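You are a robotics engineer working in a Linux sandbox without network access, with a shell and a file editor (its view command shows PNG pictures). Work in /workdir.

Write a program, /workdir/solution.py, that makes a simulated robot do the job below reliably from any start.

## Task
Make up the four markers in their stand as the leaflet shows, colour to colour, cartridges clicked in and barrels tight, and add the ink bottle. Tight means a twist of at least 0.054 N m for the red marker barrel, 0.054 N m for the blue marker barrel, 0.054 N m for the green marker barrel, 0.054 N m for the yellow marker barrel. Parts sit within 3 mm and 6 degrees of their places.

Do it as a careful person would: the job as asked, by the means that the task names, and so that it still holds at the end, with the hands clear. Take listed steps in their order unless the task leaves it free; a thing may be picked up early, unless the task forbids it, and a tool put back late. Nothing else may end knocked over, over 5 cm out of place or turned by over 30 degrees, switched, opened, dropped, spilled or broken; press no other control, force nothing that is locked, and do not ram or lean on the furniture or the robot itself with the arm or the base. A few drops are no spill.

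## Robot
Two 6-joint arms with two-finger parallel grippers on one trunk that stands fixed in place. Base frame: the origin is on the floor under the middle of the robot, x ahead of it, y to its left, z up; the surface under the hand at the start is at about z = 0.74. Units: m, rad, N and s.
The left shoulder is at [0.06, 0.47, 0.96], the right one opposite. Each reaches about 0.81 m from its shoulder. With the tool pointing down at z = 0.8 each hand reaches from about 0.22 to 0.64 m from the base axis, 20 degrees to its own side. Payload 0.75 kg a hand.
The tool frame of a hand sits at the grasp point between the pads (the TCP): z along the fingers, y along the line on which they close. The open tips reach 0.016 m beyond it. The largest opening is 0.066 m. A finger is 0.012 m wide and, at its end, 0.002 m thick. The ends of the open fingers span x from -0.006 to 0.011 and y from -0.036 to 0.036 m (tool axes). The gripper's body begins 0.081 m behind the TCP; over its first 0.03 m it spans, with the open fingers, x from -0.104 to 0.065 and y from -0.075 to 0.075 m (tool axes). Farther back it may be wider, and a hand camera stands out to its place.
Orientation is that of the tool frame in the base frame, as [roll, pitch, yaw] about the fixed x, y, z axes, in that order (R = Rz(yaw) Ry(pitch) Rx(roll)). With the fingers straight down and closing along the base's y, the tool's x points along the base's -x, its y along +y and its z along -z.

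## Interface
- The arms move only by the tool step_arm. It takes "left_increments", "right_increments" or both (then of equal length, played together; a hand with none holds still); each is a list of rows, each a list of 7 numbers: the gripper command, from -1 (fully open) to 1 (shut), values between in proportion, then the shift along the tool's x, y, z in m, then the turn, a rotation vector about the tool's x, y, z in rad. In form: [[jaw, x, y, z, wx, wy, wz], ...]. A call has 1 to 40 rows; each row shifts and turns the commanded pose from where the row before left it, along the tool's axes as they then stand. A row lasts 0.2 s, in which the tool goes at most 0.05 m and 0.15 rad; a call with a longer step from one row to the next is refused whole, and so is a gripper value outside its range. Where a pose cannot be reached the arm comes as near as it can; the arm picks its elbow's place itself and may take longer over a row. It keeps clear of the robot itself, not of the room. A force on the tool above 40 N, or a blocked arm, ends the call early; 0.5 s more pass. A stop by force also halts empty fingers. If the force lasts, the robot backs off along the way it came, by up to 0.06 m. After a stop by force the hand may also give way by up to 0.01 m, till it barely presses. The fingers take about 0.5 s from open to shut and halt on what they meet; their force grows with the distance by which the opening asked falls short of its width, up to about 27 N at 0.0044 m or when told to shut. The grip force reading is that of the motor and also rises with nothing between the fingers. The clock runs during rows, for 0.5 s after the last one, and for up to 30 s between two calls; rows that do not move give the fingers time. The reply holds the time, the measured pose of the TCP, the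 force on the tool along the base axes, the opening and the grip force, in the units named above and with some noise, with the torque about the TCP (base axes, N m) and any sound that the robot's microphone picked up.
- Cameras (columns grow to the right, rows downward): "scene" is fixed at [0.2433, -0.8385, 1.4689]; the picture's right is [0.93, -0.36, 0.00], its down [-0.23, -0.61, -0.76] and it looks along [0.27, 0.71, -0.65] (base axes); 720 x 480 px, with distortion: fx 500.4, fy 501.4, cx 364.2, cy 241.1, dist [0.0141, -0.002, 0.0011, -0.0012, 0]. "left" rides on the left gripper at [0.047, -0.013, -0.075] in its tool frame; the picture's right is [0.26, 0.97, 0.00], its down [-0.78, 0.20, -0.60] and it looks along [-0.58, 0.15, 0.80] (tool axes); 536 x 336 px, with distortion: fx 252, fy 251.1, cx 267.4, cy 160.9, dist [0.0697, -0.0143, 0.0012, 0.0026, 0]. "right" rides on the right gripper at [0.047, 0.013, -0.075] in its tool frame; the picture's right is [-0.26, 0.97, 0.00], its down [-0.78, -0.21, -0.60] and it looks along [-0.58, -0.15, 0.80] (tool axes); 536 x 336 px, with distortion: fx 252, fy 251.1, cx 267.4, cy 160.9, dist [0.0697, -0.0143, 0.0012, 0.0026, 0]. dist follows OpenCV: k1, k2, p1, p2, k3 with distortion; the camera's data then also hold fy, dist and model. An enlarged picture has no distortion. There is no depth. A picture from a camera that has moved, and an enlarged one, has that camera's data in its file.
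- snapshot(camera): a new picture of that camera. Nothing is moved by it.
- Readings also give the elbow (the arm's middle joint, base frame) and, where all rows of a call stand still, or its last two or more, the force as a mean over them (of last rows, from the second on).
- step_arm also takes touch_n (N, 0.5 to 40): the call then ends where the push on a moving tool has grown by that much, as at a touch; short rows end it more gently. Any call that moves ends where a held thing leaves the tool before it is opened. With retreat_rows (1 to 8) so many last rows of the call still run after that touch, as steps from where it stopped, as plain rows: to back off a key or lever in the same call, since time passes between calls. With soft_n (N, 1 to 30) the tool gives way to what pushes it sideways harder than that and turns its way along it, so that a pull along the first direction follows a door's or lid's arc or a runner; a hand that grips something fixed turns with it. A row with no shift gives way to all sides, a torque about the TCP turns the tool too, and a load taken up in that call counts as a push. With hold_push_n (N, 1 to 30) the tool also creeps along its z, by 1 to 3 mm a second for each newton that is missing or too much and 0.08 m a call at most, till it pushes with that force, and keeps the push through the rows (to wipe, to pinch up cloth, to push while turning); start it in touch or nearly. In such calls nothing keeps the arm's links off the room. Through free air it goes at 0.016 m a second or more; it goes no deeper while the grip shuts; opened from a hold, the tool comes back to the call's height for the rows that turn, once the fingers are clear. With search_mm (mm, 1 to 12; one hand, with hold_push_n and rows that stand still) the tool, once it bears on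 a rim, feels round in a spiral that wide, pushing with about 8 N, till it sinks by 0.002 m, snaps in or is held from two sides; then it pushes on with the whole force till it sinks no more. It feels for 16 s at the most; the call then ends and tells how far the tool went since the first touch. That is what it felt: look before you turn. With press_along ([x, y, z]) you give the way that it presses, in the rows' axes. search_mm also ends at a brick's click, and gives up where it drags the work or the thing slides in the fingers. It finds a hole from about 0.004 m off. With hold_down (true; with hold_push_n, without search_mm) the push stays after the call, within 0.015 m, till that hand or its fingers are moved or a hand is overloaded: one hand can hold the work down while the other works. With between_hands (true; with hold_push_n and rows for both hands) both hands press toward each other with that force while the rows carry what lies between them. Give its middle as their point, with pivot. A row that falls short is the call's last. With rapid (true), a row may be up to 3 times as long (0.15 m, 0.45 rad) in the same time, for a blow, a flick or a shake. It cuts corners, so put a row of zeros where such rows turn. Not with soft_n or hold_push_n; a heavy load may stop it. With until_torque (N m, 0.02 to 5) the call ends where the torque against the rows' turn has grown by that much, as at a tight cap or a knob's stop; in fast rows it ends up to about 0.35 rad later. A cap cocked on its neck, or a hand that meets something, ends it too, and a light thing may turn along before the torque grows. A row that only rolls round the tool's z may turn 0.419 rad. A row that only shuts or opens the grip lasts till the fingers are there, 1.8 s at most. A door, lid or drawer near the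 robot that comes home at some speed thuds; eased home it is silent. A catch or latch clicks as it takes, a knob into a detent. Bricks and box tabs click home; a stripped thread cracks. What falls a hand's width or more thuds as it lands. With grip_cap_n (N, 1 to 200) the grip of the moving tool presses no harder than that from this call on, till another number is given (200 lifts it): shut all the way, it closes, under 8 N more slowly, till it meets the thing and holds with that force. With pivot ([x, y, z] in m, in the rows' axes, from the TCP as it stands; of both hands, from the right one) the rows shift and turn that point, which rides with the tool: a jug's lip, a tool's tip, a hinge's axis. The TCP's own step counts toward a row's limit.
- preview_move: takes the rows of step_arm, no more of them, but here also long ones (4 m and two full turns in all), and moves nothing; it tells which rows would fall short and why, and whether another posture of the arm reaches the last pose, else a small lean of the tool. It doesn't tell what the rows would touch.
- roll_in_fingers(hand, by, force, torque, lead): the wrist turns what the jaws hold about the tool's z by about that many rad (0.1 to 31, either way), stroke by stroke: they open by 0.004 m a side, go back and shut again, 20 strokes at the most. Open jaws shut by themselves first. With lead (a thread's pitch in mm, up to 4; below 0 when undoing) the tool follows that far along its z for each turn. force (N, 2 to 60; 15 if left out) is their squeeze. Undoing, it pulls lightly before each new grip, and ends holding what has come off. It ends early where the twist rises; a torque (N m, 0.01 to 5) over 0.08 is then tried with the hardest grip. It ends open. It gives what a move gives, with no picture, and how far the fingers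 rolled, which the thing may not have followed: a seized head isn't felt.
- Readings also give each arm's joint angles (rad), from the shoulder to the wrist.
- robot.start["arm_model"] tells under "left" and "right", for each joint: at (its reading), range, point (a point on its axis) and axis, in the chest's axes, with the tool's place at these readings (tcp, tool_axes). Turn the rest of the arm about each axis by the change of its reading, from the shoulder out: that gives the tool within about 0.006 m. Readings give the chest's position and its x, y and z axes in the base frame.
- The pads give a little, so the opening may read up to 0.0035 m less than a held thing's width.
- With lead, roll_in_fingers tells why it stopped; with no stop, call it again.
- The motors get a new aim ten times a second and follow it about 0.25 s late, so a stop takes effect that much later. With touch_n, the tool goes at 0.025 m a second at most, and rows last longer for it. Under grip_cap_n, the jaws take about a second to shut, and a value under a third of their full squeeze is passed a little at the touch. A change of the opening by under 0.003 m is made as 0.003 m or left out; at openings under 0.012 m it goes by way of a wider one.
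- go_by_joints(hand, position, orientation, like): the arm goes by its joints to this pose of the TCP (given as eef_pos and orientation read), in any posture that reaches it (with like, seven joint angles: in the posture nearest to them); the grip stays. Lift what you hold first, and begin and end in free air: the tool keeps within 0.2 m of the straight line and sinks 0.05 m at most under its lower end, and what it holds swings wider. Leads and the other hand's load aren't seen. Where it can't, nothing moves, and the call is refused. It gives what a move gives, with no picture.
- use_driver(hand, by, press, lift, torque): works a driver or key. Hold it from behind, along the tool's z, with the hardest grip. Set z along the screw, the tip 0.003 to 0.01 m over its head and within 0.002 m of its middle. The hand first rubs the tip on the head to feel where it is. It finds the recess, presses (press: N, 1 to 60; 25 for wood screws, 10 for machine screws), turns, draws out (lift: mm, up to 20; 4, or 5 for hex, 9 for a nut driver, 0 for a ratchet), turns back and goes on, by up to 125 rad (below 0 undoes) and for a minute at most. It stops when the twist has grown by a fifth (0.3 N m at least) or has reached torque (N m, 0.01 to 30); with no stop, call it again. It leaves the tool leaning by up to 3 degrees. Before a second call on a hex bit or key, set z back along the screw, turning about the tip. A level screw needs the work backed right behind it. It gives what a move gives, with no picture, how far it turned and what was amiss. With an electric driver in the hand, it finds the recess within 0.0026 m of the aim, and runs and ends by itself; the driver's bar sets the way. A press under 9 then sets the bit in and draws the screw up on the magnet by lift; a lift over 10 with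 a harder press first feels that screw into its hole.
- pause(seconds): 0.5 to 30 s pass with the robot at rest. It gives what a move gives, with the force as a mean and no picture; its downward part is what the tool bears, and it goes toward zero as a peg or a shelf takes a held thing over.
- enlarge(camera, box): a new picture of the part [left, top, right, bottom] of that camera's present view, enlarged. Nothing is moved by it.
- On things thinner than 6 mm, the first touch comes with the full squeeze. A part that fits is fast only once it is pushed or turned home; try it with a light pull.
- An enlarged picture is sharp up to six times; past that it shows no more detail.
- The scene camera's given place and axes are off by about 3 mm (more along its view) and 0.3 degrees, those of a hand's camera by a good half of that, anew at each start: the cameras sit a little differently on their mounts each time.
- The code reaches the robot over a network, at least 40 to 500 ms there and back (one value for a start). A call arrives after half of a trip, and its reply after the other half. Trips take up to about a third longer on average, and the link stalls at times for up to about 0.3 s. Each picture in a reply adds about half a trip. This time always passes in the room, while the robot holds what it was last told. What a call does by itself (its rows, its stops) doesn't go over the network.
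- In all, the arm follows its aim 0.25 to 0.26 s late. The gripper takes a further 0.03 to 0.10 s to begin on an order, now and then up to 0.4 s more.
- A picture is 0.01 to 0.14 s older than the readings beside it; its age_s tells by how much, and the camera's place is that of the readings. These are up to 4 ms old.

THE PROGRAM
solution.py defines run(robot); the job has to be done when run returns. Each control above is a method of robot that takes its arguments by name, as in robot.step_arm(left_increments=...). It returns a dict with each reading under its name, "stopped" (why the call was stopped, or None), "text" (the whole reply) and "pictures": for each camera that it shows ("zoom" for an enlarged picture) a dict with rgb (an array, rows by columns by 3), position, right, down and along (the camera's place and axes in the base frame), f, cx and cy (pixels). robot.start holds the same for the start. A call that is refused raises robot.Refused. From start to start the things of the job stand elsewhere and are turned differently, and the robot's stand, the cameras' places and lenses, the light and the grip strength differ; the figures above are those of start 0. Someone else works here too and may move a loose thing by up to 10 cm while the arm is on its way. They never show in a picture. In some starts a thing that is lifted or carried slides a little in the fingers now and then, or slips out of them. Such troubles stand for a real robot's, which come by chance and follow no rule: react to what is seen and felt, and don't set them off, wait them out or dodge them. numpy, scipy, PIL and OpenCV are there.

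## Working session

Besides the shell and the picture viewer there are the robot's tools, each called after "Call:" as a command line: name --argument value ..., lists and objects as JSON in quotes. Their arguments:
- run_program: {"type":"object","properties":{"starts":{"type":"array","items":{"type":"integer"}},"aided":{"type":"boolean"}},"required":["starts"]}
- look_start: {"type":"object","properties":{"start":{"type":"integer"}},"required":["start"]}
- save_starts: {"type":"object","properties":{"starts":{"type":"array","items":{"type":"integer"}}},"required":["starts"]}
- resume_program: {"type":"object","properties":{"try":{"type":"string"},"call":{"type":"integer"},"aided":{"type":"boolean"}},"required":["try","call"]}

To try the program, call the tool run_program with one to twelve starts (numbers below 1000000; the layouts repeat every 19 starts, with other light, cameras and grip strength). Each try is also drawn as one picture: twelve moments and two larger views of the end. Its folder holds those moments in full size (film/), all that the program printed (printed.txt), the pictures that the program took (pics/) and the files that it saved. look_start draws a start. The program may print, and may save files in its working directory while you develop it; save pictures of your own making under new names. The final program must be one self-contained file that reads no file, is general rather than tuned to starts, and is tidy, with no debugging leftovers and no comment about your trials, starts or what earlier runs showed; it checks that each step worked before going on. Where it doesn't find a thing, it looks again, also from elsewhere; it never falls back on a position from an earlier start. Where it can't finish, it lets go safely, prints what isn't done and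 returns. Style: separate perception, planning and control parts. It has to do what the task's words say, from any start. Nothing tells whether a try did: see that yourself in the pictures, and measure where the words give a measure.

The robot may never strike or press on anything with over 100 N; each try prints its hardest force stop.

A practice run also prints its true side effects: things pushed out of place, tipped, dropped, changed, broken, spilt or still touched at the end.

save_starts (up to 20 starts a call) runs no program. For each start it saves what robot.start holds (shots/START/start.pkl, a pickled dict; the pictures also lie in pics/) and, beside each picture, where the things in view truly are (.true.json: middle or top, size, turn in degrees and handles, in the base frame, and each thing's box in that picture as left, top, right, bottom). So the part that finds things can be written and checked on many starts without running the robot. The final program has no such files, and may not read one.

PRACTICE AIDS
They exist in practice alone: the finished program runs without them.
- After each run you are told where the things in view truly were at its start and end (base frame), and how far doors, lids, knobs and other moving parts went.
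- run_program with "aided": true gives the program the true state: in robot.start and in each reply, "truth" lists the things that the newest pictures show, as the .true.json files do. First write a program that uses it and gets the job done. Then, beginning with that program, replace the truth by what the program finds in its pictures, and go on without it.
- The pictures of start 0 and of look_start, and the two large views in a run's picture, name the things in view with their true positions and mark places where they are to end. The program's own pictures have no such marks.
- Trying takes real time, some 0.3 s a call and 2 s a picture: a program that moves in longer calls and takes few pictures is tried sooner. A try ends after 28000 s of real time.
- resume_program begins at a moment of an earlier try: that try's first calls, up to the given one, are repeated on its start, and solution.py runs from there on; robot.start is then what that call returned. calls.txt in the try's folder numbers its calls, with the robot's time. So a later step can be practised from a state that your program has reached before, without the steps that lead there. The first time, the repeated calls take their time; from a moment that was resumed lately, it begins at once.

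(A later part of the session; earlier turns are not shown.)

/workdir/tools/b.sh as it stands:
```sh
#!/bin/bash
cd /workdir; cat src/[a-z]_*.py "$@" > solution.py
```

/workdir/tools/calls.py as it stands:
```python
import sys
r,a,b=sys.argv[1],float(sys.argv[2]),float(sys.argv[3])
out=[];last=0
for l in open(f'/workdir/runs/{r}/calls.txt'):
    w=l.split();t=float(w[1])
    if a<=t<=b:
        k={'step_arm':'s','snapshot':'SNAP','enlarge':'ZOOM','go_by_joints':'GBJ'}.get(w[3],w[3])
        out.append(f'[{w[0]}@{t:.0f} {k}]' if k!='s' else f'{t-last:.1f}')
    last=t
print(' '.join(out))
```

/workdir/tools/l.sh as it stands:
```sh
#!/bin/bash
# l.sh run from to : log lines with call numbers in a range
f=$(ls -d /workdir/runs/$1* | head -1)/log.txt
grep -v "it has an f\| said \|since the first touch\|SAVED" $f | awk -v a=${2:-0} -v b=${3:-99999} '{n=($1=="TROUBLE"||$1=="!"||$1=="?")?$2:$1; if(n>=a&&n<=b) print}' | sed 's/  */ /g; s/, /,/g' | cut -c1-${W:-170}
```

```bash
cd /workdir && python3 tools/calls.py 052_start86 1380 1600; cat runs/052_start86/printed.txt; echo; sed -n '1086,1160p' runs/052_start86/calls.txt | awk '{printf "%s@%s %s | ", $1,$2,$4}'; echo; W=200 tools/l.sh 053_start86 900 1100 | grep -v " lower\| twist" | head -60
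```

```text
8.7 4.1 [922@1390 SNAP] 1.6 1.4 1.1 1.7 1.0 1.1 1.0 1.2 1.5 2.5 8.0 1.3 4.1 [936@1418 SNAP] 1.4 8.7 4.0 [940@1432 SNAP] 1.6 1.4 1.1 1.0 1.2 1.4 1.1 1.2 1.5 2.4 8.1 1.2 4.1 [954@1460 SNAP] 1.3 8.7 4.0 [958@1474 SNAP] 1.6 1.8 1.0 1.1 1.0 1.7 1.0 1.3 1.4 2.5 8.0 1.3 4.3 [972@1502 SNAP] 1.3 8.7 4.1 [976@1516 SNAP] 1.5 1.5 1.6 1.3 1.4 2.4 8.1 1.2 4.3 [986@1540 SNAP] 2.9 3.6 [989@1546 ZOOM] 2.0 1.1 1.2 1.1 1.0 1.1 1.4 1.0 1.1 1.0 1.1 1.2 2.5 [1003@1563 ZOOM] 5.7 [1005@1569 SNAP] 1.3 [1007@1570 ZOOM] 1.9 [1009@1572 SNAP] 1.2 1.0 1.0 1.1 1.0 1.0 1.1 1.0 1.1 1.0 2.2 1.1 1.0 1.1 1.0 1.1 1.0 1.0 1.1 1.0 1.0 1.5 1.4
setback: the fingers didn't close on the red marker barrel
setback: the fingers didn't close on the red marker barrel
setback: the fingers didn't close on the red marker barrel
setback: the fingers didn't close on the red marker barrel
setback: the fingers didn't close on the red marker barrel
setback: the fingers didn't close on the red marker barrel
setback: the fingers didn't close on the red marker barrel
setback: a pose is out of reach
not fitted: red marker barrel

1086@1732.0 step_arm | 1087@1732.1 snapshot | 1088@1732.3 enlarge | 1089@1734.3 step_arm | 1090@1740.3 step_arm | 1091@1740.5 enlarge | 1092@1742.5 step_arm | 1093@1743.5 step_arm | 1094@1745.0 step_arm | 1095@1746.0 step_arm | 1096@1747.0 step_arm | 1097@1748.1 step_arm | 1098@1749.3 step_arm | 1099@1750.4 step_arm | 1100@1751.4 step_arm | 1101@1752.5 step_arm | 1102@1753.5 step_arm | 1103@1754.7 step_arm | 1104@1757.2 step_arm | 1105@1757.3 enlarge | 1106@1762.5 step_arm | 1107@1762.6 snapshot | 1108@1764.1 step_arm | 1109@1764.2 enlarge | 1110@1766.0 step_arm | 1111@1766.1 snapshot | 1112@1767.3 step_arm | 1113@1768.3 step_arm | 1114@1769.3 step_arm | 1115@1770.4 step_arm | 1116@1771.4 step_arm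 | 1117@1772.5 step_arm | 1118@1773.5 step_arm | 1119@1774.5 step_arm | 1120@1775.6 step_arm | 1121@1776.6 step_arm | 1122@1778.8 step_arm | 1123@1779.9 step_arm | 1124@1780.9 step_arm | 1125@1782.0 step_arm | 1126@1783.0 step_arm | 1127@1784.1 step_arm | 1128@1785.1 step_arm | 1129@1786.1 step_arm | 1130@1787.2 step_arm | 1131@1788.2 step_arm | 1132@1789.2 step_arm | 1133@1790.7 step_arm | 1134@1792.2 step_arm | 1135@1794.2 step_arm | 1136@1795.5 step_arm | 1137@1795.6 snapshot | 1138@1795.8 enlarge | 1139@1797.3 step_arm | 1140@1803.8 step_arm | 1141@1803.9 snapshot | 1142@1805.9 step_arm | 1143@1807.3 step_arm | 1144@1808.4 step_arm | 1145@1809.4 step_arm | 1146@1811.1 step_arm | 1147@1812.1 step_arm | 1148@1813.3 step_arm | 1149@1815.0 step_arm | 1150@1823.7 step_arm | 1151@1827.3 step_arm | 1152@1828.7 step_arm | 1153@1830.2 step_arm | 1154@1838.8 step_arm | 1155@1840.0 step_arm | 1156@1841.0 step_arm | 1157@1842.2 step_arm | 1158@1843.4 step_arm | 1159@1845.0 step_arm | 1160@1853.7 step_arm | 
 903 take r [0.6,-0.6,0.3] lag [2,14,8,-11,-2,12] w 0.0347
 904 shut r [0.0,-1.4,-0.0] lag [0,15,4,-3,1,3] w 0.018
 905 lifted r [-0.9,0.6,-0.5] lag [0,-12,-10,-1,9,-1] w 0.018
 906 held v140 ([-0.8,-1.3,-0.5,-0.7,0.8,0.0],0.96,111) 
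 908 stand v141 ([0.4,-0.2,0.3,-0.0,-0.3,0.1],0.99,199) 
 910 held v142 ([-0.0,-0.1,-0.7,0.4,-0.1,0.0],0.84,97) 
 912 stand v143 ([-0.0,-0.3,-0.3,-0.1,-0.2,-0.2],0.99,142) 
 922 probe r [0.3,-0.7,54.0] lag [0,25,-5,-5,4,3] w 0.018
 929 neck r [-0.5,0.1,5.3] lag [0,23,4,-5,-1,7] w 0.018
 934 stand v144 ([-0.0,0.1,-0.0,0.0,-0.4,0.1],0.99,180) 
 935 seat v145 ([-0.1,1.4,3.9,1.1,-0.2,-0.0],0.67,100) 
 938 stand v146 ([0.2,1.3,-0.0,0.2,-0.3,-0.1],0.99,202) 
 944 above r [0.5,-0.2,2.0] lag [-3,20,7,3,-5,-3] w 0.031
 948 rolled r [-0.7,-0.7,0.3] lag [-1,25,6,-6,1,-2] w 0.018
 957 rolled r [-0.2,-0.8,-3.0] lag [-1,26,4,-3,2,5] w 0.018
 964 rolled r [-0.4,-0.4,-3.1] lag [0,23,10,-3,-1,-1] w 0.0174
 ! 972 stopped in row 31 (right hand) the torque grew by the amount asked; the commanded pose is now the measured one
 972 rolled r [1.9,0.8,-0.5] lag [0,28,4,-1,3,-1] w 0.0174
 986 screwed 3 True
 990 stand v147 ([0.6,-0.6,0.0,-0.0,0.0,-0.2],0.98,162) 
 991 seat v148 ([0.3,-0.8,0.4,-1.0,-0.8,0.0],0.76,115) 
991 done yellow marker barrel 1745.0 cpu 87
 994 inspect v149 ([-0.8,0.1,-2.2,0.0,-0.1,0.0],0.92,110) 
994 pick ink bottle R merit 2.46 tilt 10 open 37 1753.1
 1004 take r [-1.6,-0.7,0.5] lag [-2,11,0,-3,-1,4] w 0.0375
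 1005 shut r [-1.3,-0.6,0.5] lag [-1,11,0,-3,1,4] w 0.0195
 1006 lifted r [-0.0,1.2,-0.4] lag [-2,-14,-7,-1,5,-5] w 0.0195
 1007 held v150 ([-0.7,-0.5,0.5,-0.1,-0.6,-0.0],0.95,81) 
 1009 stand v151 ([0.1,0.6,0.4,-0.1,0.1,-0.1],0.99,127) 
 1011 held v152 ([-0.8,-0.8,-5.9,-0.1,0.6,0.0],0.9,81) 
 1013 stand v153 ([-0.8,-0.7,1.3,-0.0,-0.1,0.0],0.99,30) 
 1018 probe r [-1.3,-1.2,1.1] lag [-2,22,-7,3,5,-1] w 0.0195
 1023 stand v154 ([1.0,-1.6,-1.5,0.0,-0.2,0.2],0.98,78) 
 1024 seat v155 ([1.0,-0.0,-0.8,-0.9,-1.0,0.1],0.74,71) 
1024 done ink bottle 1794.4 cpu 89
1024 stroke R side [-0.16 -0. -0.02] [0.017 0.047 0. ] lean 30 to [ 0.3956 -0.0272 1.2161]
 1029 down r [1.8,-0.2,-0.6] lag [7,12,2,19,-8,-16] w 0.0
 1037 drag r [0.7,-0.5,-1.7] lag [19,10,-16,20,-3,7] w 0.0
 1037 force [ 1.7193 4.1168 -0. ] 
 1044 locate v156 ([-2.1,1.8,0.5,2.0,-0.2,-0.6],0.98,316) ('',array([ 0.3932,-0.0286,1.2055]))
 1046 stand v157 ([-0.3,-0.2,0.1,0.0,0.0,0.2],0.97,170) 
 1047 seat v158 ([-0.1,-0.5,-0.5,-0.2,-0.2,-0.0],0.75,113) 
 1049 stand v159 ([0.2,0.4,0.3,-0.0,0.1,-0.2],0.91,156) 
 1050 seat v160 ([-0.2,-0.2,-0.3,0.3,-0.1,0.0],0.83,124) 
 1052 stand v161 ([0.2,-0.6,0.3,-0.0,0.0,-0.0],0.97,170) 
 1053 seat v162 ([-0.2,-0.3,-0.1,0.0,-0.1,-0.0],0.81,123) 
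 1055 stand v163 ([0.3,-0.2,0.2,-0.0,-0.0,0.0],0.96,166) 
 1056 seat v164 ([-0.2,-0.4,0.4,-0.4,-0.3,0.0],0.81,123) 
 1058 stand v165 ([-0.1,-0.4,-0.1,0.0,0.0,-0.1],0.99,174) 
 1059 seat v166 ([-0.4,0.2,-0.1,-0.5,-0.4,-0.0],0.68,63) 
```

```bash
cd /workdir && python3 tools/calls.py 052_start86 1803 2150; echo; tail -3 runs/052_start86/calls.txt; sed -n '1148,1185p' runs/052_start86/calls.txt | awk '{printf "%s@%s | ", $1,$2}'; echo; python3 tools/calls.py 053_start86 1660 1746
```

```text
6.5 [1141@1804 SNAP] 2.0 1.4 1.1 1.0 1.7 1.0 1.2 1.7 8.7 3.6 1.4 1.5 8.6 1.2 1.0 1.2 1.2 1.6 8.7 3.6 1.5 1.2 8.7 1.0 1.2 1.7 8.8 3.6 1.5 1.4 8.7 1.0 1.3 1.6 7.5 1.5 1.4 1.4 1.5 1.4 1.4 1.5 1.4 1.5 1.5 2.0 [1188@1925 GBJ] 1.4 [1190@1927 SNAP] [1191@1927 ZOOM] 1.6 6.1 [1194@1935 ZOOM] 1.5 1.2 1.6 1.0 1.2 1.1 1.0 1.1 1.0 1.2 2.5 [1206@1950 ZOOM] 4.6 [1208@1954 SNAP] 1.6 [1210@1956 ZOOM] 1.4 [1212@1958 SNAP] 1.1 1.0 1.1 1.0 2.3 1.0 1.0 1.1 1.0 1.1 1.0 1.1 1.0 1.4 1.5 1.8 1.3 [1230@1978 SNAP] [1231@1979 ZOOM] 1.0 6.1 [1234@1986 SNAP] 1.1 1.5 1.6 1.0 1.1 1.2 1.7 8.6 3.6 1.5 1.4 8.7 1.0 1.2 1.7 8.7 3.8 1.5 1.4 8.7 1.0 1.3 1.6 8.6 3.7 1.4 1.4 8.7 1.2 1.0 1.0 1.3 1.6 7.8 1.5 1.4 1.4 1.5 1.4 1.4 1.5 1.4 1.4 1.5 1.4 1.4 1.5 1.4 1.4 1.5 1.8 [1286@2114 GBJ] 2.1 [1288@2116 SNAP] [1289@2116 ZOOM] 12.9 5.7 [1292@2135 ZOOM] 1.5 1.2 1.5 1.0 1.1 1.0 1.3 1.0 1.0 1.1 1.2

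1426 2367.2 s snapshot
1427 2367.4 s enlarge
1428 2372.4 s step_arm
1148@1813.3 | 1149@1815.0 | 1150@1823.7 | 1151@1827.3 | 1152@1828.7 | 1153@1830.2 | 1154@1838.8 | 1155@1840.0 | 1156@1841.0 | 1157@1842.2 | 1158@1843.4 | 1159@1845.0 | 1160@1853.7 | 1161@1857.3 | 1162@1858.8 | 1163@1860.0 | 1164@1868.7 | 1165@1869.7 | 1166@1870.9 | 1167@1872.6 | 1168@1881.4 | 1169@1885.0 | 1170@1886.5 | 1171@1887.9 | 1172@1896.6 | 1173@1897.6 | 1174@1898.9 | 1175@1900.5 | 1176@1908.0 | 1177@1909.5 | 1178@1910.9 | 1179@1912.3 | 1180@1913.8 | 1181@1915.2 | 1182@1916.6 | 1183@1918.1 | 1184@1919.5 | 1185@1921.0 | 
8.6 3.8 1.4 1.5 8.6 1.2 1.7 8.6 3.9 1.4 1.5 8.6 1.1 1.0 1.2 1.7 8.0 1.5 1.4 1.5 1.4 1.4 1.5 1.4 1.5 1.4 1.4 1.5 1.4 1.5 1.2 1.9 [988@1742 GBJ] 2.5 [990@1745 SNAP] [991@1745 ZOOM]
```

View /workdir/runs/052_start86/film.png

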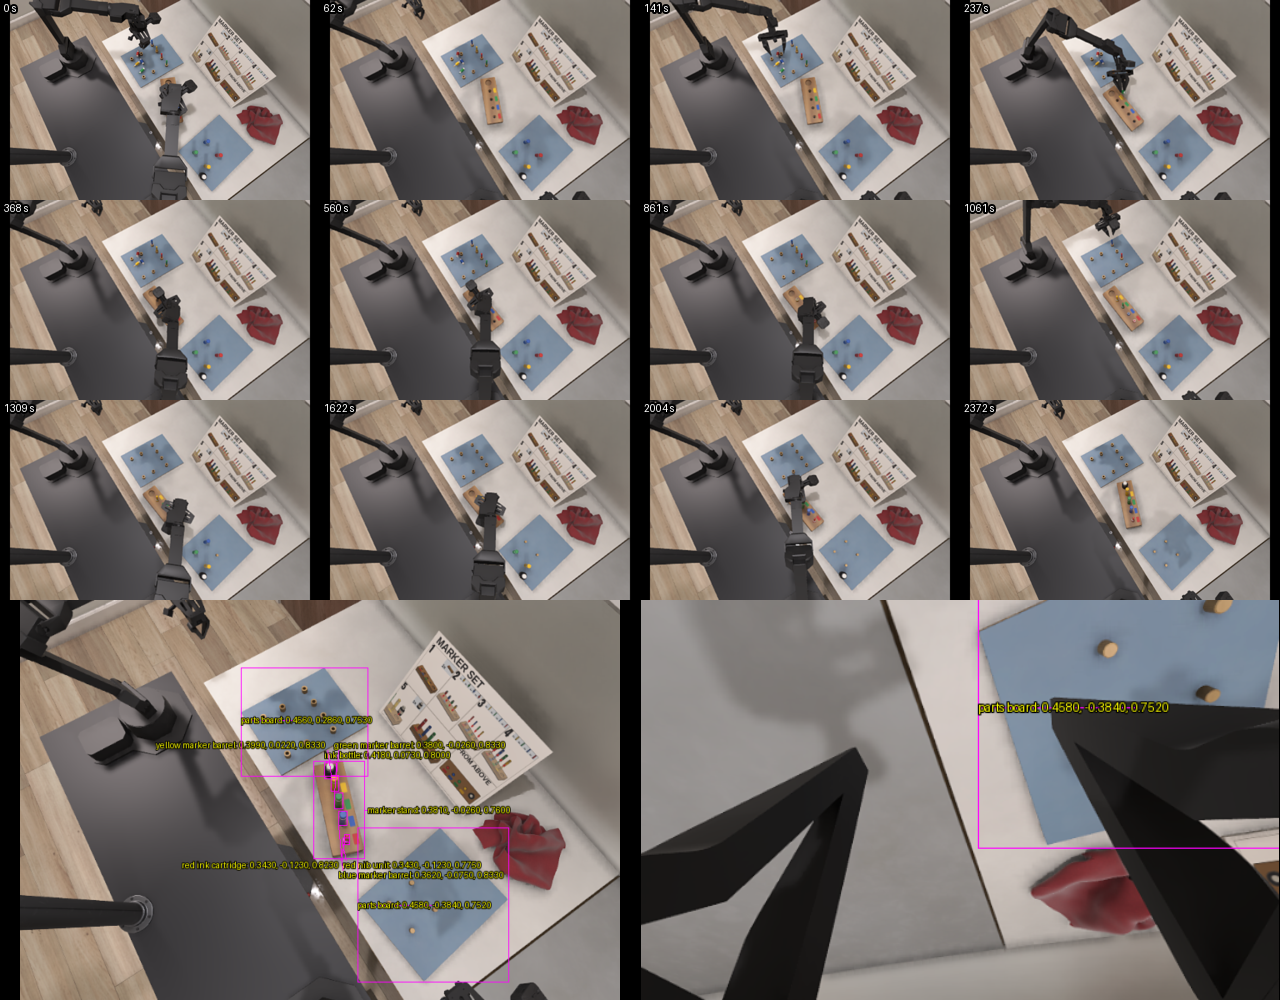

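```bash
cd /workdir && python3 tools/calls.py 052_start86 1180 1395; echo; W=200 tools/l.sh 053_start86 590 720 | grep -v " lower\| twist" | head -60
```

```text
5.2 1.4 4.6 [817@1186 SNAP] 1.1 1.3 1.6 1.2 1.7 1.6 1.6 1.5 1.4 2.1 3.2 6.9 [830@1212 ZOOM] 1.6 1.1 1.2 1.1 1.4 1.0 1.1 1.0 1.1 1.2 2.4 [842@1226 ZOOM] 4.4 [844@1230 SNAP] 1.6 [846@1232 ZOOM] 2.4 [848@1235 SNAP] 1.1 1.1 2.2 1.0 1.1 1.0 1.0 1.1 1.0 1.1 1.0 1.4 1.3 1.8 1.3 [864@1253 SNAP] [865@1254 ZOOM] 1.6 8.7 1.6 [869@1266 SNAP] 1.6 1.4 1.1 1.0 1.0 1.7 1.0 1.3 1.4 2.5 8.0 1.3 4.1 [883@1293 SNAP] 1.4 8.7 4.0 [887@1307 SNAP] 1.6 1.5 1.0 1.1 1.6 1.1 1.2 1.4 2.5 8.1 1.2 4.2 [900@1334 SNAP] 1.3 8.7 4.0 [904@1348 SNAP] 1.5 1.5 1.0 1.6 1.1 1.2 1.1 1.2 1.6 2.5 8.0 1.3 4.3 [918@1376 SNAP] 1.3 8.7 4.1 [922@1390 SNAP] 1.6 1.4 1.1

 591 take r [-1.3,0.5,0.4] lag [-2,18,6,1,-7,1] w 0.0353
 592 shut r [-0.4,0.4,0.2] lag [-2,18,5,2,-1,0] w 0.018
 593 lifted r [1.4,0.4,1.1] lag [-2,-18,-3,2,1,-1] w 0.018
 594 held v110 ([-0.1,-1.0,-0.4,-0.4,-0.2,-0.0],0.91,98) 
 596 stand v111 ([0.2,0.2,0.5,-0.0,0.1,-0.0],0.96,147) 
 598 held v112 ([-0.3,-0.4,-1.0,-0.1,0.2,0.0],0.54,58) 
 600 stand v113 ([-0.3,-0.6,-0.1,-0.1,0.3,0.1],0.99,211) 
 607 probe r [-0.5,0.2,52.2] lag [2,16,4,1,-3,2] w 0.018
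 615 neck r [-0.1,-0.3,4.8] lag [1,17,10,0,-7,-3] w 0.018
 620 stand v114 ([-0.1,-0.2,-0.2,-0.1,0.1,0.0],0.99,181) 
 621 seat v115 ([0.5,1.1,2.9,1.2,-0.7,-0.0],0.73,108) 
 624 stand v116 ([0.2,0.9,-1.4,0.2,0.0,0.2],0.99,267) 
 632 above r [-0.1,-0.3,-2.1] lag [1,14,8,3,-10,-6] w 0.031
 636 rolled r [-0.4,-0.7,-3.8] lag [-3,20,6,-1,0,-3] w 0.018
 643 rolled r [-1.0,-1.4,-4.4] lag [-2,20,4,-1,3,-2] w 0.0177
 651 rolled r [-1.4,-1.7,-4.2] lag [-2,19,5,-1,2,2] w 0.018
 ! 658 stopped in row 29 (right hand) the torque grew by the amount asked; the commanded pose is now the measured one
 658 rolled r [0.6,-0.8,-2.3] lag [0,26,-4,-2,7,-1] w 0.0177
 668 screwed 3 True
 672 stand v117 ([0.2,-0.7,-0.4,0.0,-0.0,-0.3],0.97,139) 
 673 seat v118 ([0.5,-0.4,-1.3,-0.2,-0.2,0.0],0.8,122) 
673 done red marker barrel 1129.4 cpu 76
 676 inspect v119 ([-0.3,-1.4,-0.4,-0.2,-0.3,0.0],0.77,114) 
676 pick blue marker barrel R merit 2.64 tilt 0 open 35 1138.5
 685 take r [-0.1,-0.3,-1.1] lag [-4,21,-3,0,0,-11] w 0.0347
 686 shut r [0.0,-0.4,-1.5] lag [-1,21,-3,-6,1,-3] w 0.018
 687 lifted r [-1.8,-1.4,-1.0] lag [1,-14,-17,-7,9,6] w 0.0177
 688 held v120 ([-0.7,0.0,0.1,0.3,0.8,-0.0],0.88,94) 
 690 stand v121 ([0.1,-0.3,0.1,-0.1,0.0,0.1],0.98,160) 
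 692 held v122 ([0.6,-0.5,-0.7,-0.4,-0.5,-0.0],0.73,79) 
 694 stand v123 ([-0.5,0.0,0.2,-0.2,0.0,0.0],1.0,212) 
 705 probe r [-0.1,0.5,53.5] lag [1,23,-4,0,1,-1] w 0.0177
 714 neck r [-1.4,-0.5,5.0] lag [2,19,-3,2,1,-3] w 0.0177
 719 stand v124 ([0.4,0.0,0.1,-0.2,-0.1,-0.0],0.96,177) 
 720 seat v125 ([0.1,1.0,3.1,1.1,-0.6,-0.0],0.78,117) 
```

```bash
cd /workdir && cat > exp/peek.py <<'E'
def run(robot):
    st=robot.start
    def show(r,tag):
        for t in r.get('truth') or []:
            if 'red' in t['name'] or 'stand' in t['name']: print(tag,t['name'],t['centre'],t['yaw'],t['tilt'])
        for n,p in r.get('pictures',{}).items():
            cv2.imwrite(f'peek_{tag}_{n}.png',np.asarray(p['rgb'])[...,::-1]);pickle.dump(p,open(f'peek_{tag}_{n}.pkl','wb'))
    print({k:v for k,v in st.items() if k.startswith('right_') or k in('stopped','time_s')})
    show(st,'start')
    for c in ('right','left','scene'): show(robot.snapshot(camera=c),c)
    r=robot.pause(seconds=0.5);print({k:v for k,v in r.items() if k.startswith('right_')})
E
tools/b.sh exp/base3.py exp/peek.py
```

```text
(no output)
```

Call:
resume_program --try "052_start86" --call 865 --aided true

```text
start 86: the program ran to its end; ended at 1256 s after 4 calls; force stops 0; side effects: none; picture: runs/054_start86/film.png
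truly, at the start (base frame, m): marker stand middle [0.405, -0.016, 0.76], turned 66.0 degrees; red nib unit middle [0.401, 0.368, 0.756], turned -37.0 degrees; blue nib unit middle [0.393, 0.307, 0.756], turned -4.0 degrees; green nib unit middle [0.356, 0.247, 0.756], turned 108.0 degrees; yellow nib unit middle [0.354, 0.305, 0.756], turned 102.0 degrees; ink bottle middle [0.313, -0.446, 0.779], turned -9.0 degrees; red ink cartridge middle [0.511, 0.255, 0.779], turned -90.0 degrees; red marker barrel middle [0.442, -0.407, 0.789], turned -83.0 degrees; blue ink cartridge middle [0.512, 0.371, 0.779], turned -90.0 degrees; blue marker barrel middle [0.43, -0.318, 0.789], turned -83.0 degrees; green ink cartridge middle [0.51, 0.197, 0.779], turned -90.0 degrees; green marker barrel middle [0.346, -0.329, 0.789], turned -83.0 degrees; yellow ink cartridge middle [0.511, 0.313, 0.779], turned -90.0 degrees; yellow marker barrel middle [0.357, -0.418, 0.789], turned -83.0 degrees; parts board middle [0.456, 0.286, 0.753], turned -90.0 degrees; parts board middle [0.454, -0.386, 0.752], turned -83.0 degrees
truly, at the end (base frame, m): marker stand middle [0.338, -0.028, 0.76], turned 95.0 degrees; red nib unit middle [0.348, -0.132, 0.775], turned 155.0 degrees; blue nib unit middle [0.343, -0.08, 0.775], turned 96.0 degrees; green nib unit middle [0.338, -0.028, 0.775], turned 95.0 degrees; yellow nib unit middle [0.333, 0.024, 0.775], turned 95.0 degrees; ink bottle middle [0.314, -0.446, 0.779], turned -9.0 degrees; red ink cartridge middle [0.348, -0.132, 0.823], turned -77.0 degrees; blue ink cartridge middle [0.343, -0.08, 0.823], turned -71.0 degrees; blue marker barrel middle [0.431, -0.318, 0.789], turned -82.0 degrees; green ink cartridge middle [0.338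, -0.028, 0.823], turned 5.0 degrees; green marker barrel middle [0.347, -0.329, 0.789], turned -82.0 degrees; yellow ink cartridge middle [0.333, 0.024, 0.823], turned 12.0 degrees; yellow marker barrel middle [0.359, -0.418, 0.789], turned -82.0 degrees; parts board middle [0.455, -0.385, 0.752], turned -82.0 degrees; parts board middle [0.456, 0.286, 0.753], turned -90.0 degrees; marker set leaflet middle [0.774, -0.032, 0.873], turned -89.0 degrees
{'stopped': None, 'time_s': 1253.6, 'right_eef_pos': [0.3756, -0.1263, 0.9759], 'right_orientation': [3.084, -0.351, -3.096], 'right_force': [-1.7, -0.5, -5.8], 'right_ft_torque': [0.19, -0.31, -0.06], 'right_gripper_width': 0.0279, 'right_gripper_force': 0.0, 'right_joint angles': [0.717, 0.565, 0.0, 1.068, 0.267, 1.747, 0.696], 'right_elbow': [0.219, -0.3311, 1.182]}
start marker stand [0.338, -0.028, 0.76] 95.0 0
start red nib unit [0.348, -0.132, 0.775] 155.0 0
start red ink cartridge [0.348, -0.132, 0.823] -77.0 0
start red marker barrel [0.136, -0.135, 0.055] 86.0 90
right marker stand [0.338, -0.028, 0.76] 95.0 0
right red nib unit [0.348, -0.132, 0.775] 155.0 0
right red ink cartridge [0.348, -0.132, 0.823] -77.0 0
right red marker barrel [0.136, -0.135, 0.055] 86.0 90
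left marker stand [0.338, -0.028, 0.76] 95.0 0
left red nib unit [0.348, -0.132, 0.775] 155.0 0
left red ink cartridge [0.348, -0.132, 0.823] -77.0 0
left red marker barrel [0.136, -0.135, 0.055] 86.0 90
scene marker stand [0.338, -0.028, 0.76] 95.0 0
scene red nib unit [0.348, -0.132, 0.775] 155.0 0
scene red ink cartridge [0.348, -0.132, 0.823] -77.0 0
{'right_eef_pos': [0.3755, -0.1259, 0.9769], 'right_orientation': [3.082, -0.349, -3.096], 'right_force': [-0.2, -0.8, -4.7], 'right_mean force': [-0.41, -0.81, -5.41], 'right_ft_torque': [0.08, -0.24, -0.04], 'right_gripper_width': 0.0279, 'right_gripper_force': 0.1, 'right_joint angles': [0.717, 0.564, 0.0, 1.066, 0.267, 1.747, 0.696], 'right_elbow': [0.2192, -0.3318, 1.1822]}
```

```bash
cd /workdir; ls runs/054_start86; cat > /tmp/a.py <<'E'
import cv2,numpy as np,glob
fs=sorted(glob.glob('/workdir/runs/054_start86/peek_*.png'));print(fs)
ims=[cv2.resize(cv2.imread(f),(536,336)) for f in fs]
while len(ims)%2: ims.append(ims[0]*0)
cv2.imwrite('/workdir/v/a.png',np.vstack([np.hstack(ims[i:i+2]) for i in range(0,len(ims),2)]))
E
python3 /tmp/a.py
```

```text
calls.txt
film
film.png
peek_left_left.pkl
peek_left_left.png
peek_right_right.pkl
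peek_right_right.png
peek_scene_scene.pkl
peek_scene_scene.png
peek_start_zoom.pkl
peek_start_zoom.png
pics
printed.txt
solution.py
['/workdir/runs/054_start86/peek_left_left.png', '/workdir/runs/054_start86/peek_right_right.png', '/workdir/runs/054_start86/peek_scene_scene.png', '/workdir/runs/054_start86/peek_start_zoom.png']
```

View /workdir/v/a.png

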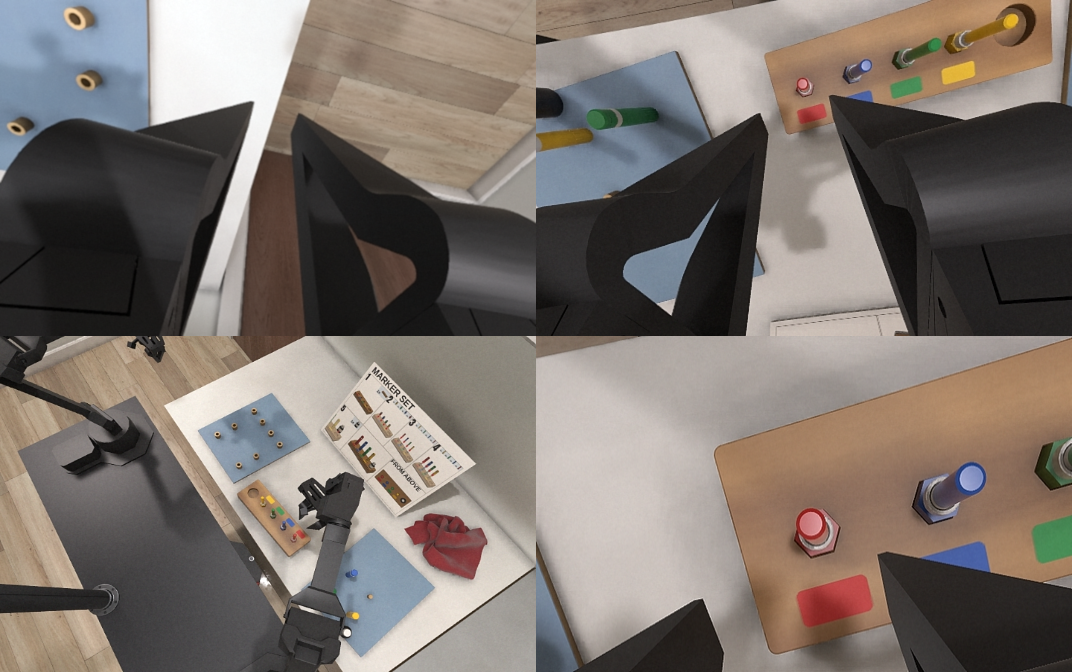

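Call:
resume_program --try "052_start86" --call 846 --aided true

```text
start 86: the program ran to its end; ended at 1234 s after 4 calls; force stops 0; side effects: markers barrel0 is still touched; picture: runs/055_start86/film.png
truly, at the start (base frame, m): marker stand middle [0.405, -0.016, 0.76], turned 66.0 degrees; red nib unit middle [0.401, 0.368, 0.756], turned -37.0 degrees; blue nib unit middle [0.393, 0.307, 0.756], turned -4.0 degrees; green nib unit middle [0.356, 0.247, 0.756], turned 108.0 degrees; yellow nib unit middle [0.354, 0.305, 0.756], turned 102.0 degrees; ink bottle middle [0.313, -0.446, 0.779], turned -9.0 degrees; red ink cartridge middle [0.511, 0.255, 0.779], turned -90.0 degrees; red marker barrel middle [0.442, -0.407, 0.789], turned -83.0 degrees; blue ink cartridge middle [0.512, 0.371, 0.779], turned -90.0 degrees; blue marker barrel middle [0.43, -0.318, 0.789], turned -83.0 degrees; green ink cartridge middle [0.51, 0.197, 0.779], turned -90.0 degrees; green marker barrel middle [0.346, -0.329, 0.789], turned -83.0 degrees; yellow ink cartridge middle [0.511, 0.313, 0.779], turned -90.0 degrees; yellow marker barrel middle [0.357, -0.418, 0.789], turned -83.0 degrees; parts board middle [0.456, 0.286, 0.753], turned -90.0 degrees; parts board middle [0.454, -0.386, 0.752], turned -83.0 degrees
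truly, at the end (base frame, m): marker stand middle [0.338, -0.028, 0.76], turned 95.0 degrees; red nib unit middle [0.348, -0.131, 0.775], turned 155.0 degrees; blue nib unit middle [0.343, -0.08, 0.775], turned 96.0 degrees; green nib unit middle [0.338, -0.028, 0.775], turned 95.0 degrees; yellow nib unit middle [0.333, 0.024, 0.775], turned 95.0 degrees; ink bottle middle [0.314, -0.446, 0.779], turned -9.0 degrees; red ink cartridge middle [0.348, -0.131, 0.823], turned -77.0 degrees; red marker barrel middle [0.348, -0.128, 0.912], turned 13.0 degrees; blue ink cartridge middle [0.343, -0.08, 0.823], turned -71.0 degrees; blue marker barrel middle [0.431, -0.318, 0.789], turned -82.0 degrees; green ink cartridge middle [0.338, -0.028, 0.823], turned 5.0 degrees; green marker barrel middle [0.347, -0.329, 0.789], turned -82.0 degrees; yellow ink cartridge middle [0.333, 0.024, 0.823], turned 12.0 degrees; yellow marker barrel middle [0.359, -0.418, 0.789], turned -82.0 degrees; parts board middle [0.455, -0.385, 0.752], turned -82.0 degrees; parts board middle [0.456, 0.286, 0.753], turned -90.0 degrees
{'stopped': None, 'time_s': 1232.2, 'right_eef_pos': [0.349, -0.1198, 0.9539], 'right_orientation': [3.113, 0.031, -3.084], 'right_force': [-7.8, -7.8, -1.0], 'right_ft_torque': [-0.14, 0.22, -0.04], 'right_gripper_width': 0.018, 'right_gripper_force': 32.8, 'right_joint angles': [0.883, 0.333, 0.0, 1.475, -0.002, 1.292, 0.824], 'right_elbow': [0.158, -0.3511, 1.224]}
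start marker stand [0.338, -0.028, 0.76] 95.0 0
start red nib unit [0.348, -0.131, 0.775] 155.0 0
start red ink cartridge [0.348, -0.131, 0.823] -77.0 0
start red marker barrel [0.347, -0.128, 0.912] 13.0 1
right marker stand [0.338, -0.028, 0.76] 95.0 0
right red nib unit [0.348, -0.131, 0.775] 155.0 0
right red ink cartridge [0.348, -0.131, 0.823] -77.0 0
right red marker barrel [0.347, -0.128, 0.912] 13.0 1
left marker stand [0.338, -0.028, 0.76] 95.0 0
left red nib unit [0.348, -0.131, 0.775] 155.0 0
left red ink cartridge [0.348, -0.131, 0.823] -77.0 0
left red marker barrel [0.347, -0.128, 0.912] 13.0 1
scene marker stand [0.338, -0.028, 0.76] 95.0 0
scene red nib unit [0.348, -0.131, 0.775] 155.0 0
scene red ink cartridge [0.348, -0.131, 0.823] -77.0 0
scene red marker barrel [0.348, -0.128, 0.912] 13.0 0
{'right_eef_pos': [0.3507, -0.1192, 0.9541], 'right_orientation': [3.108, 0.033, -3.082], 'right_force': [-3.2, -5.8, 0.4], 'right_mean force': [-5.5, -5.44, 0.0], 'right_ft_torque': [-0.28, 0.16, 0.04], 'right_gripper_width': 0.018, 'right_gripper_force': 33.5, 'right_joint angles': [0.88, 0.333, 0.0, 1.475, -0.002, 1.286, 0.82], 'right_elbow': [0.158, -0.3511, 1.224]}
```

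```bash
cd /workdir; sed -i 's/054_start86/055_start86/' /tmp/a.py && python3 /tmp/a.py
```

```text
['/workdir/runs/055_start86/peek_left_left.png', '/workdir/runs/055_start86/peek_right_right.png', '/workdir/runs/055_start86/peek_scene_scene.png', '/workdir/runs/055_start86/peek_start_zoom.png']
```

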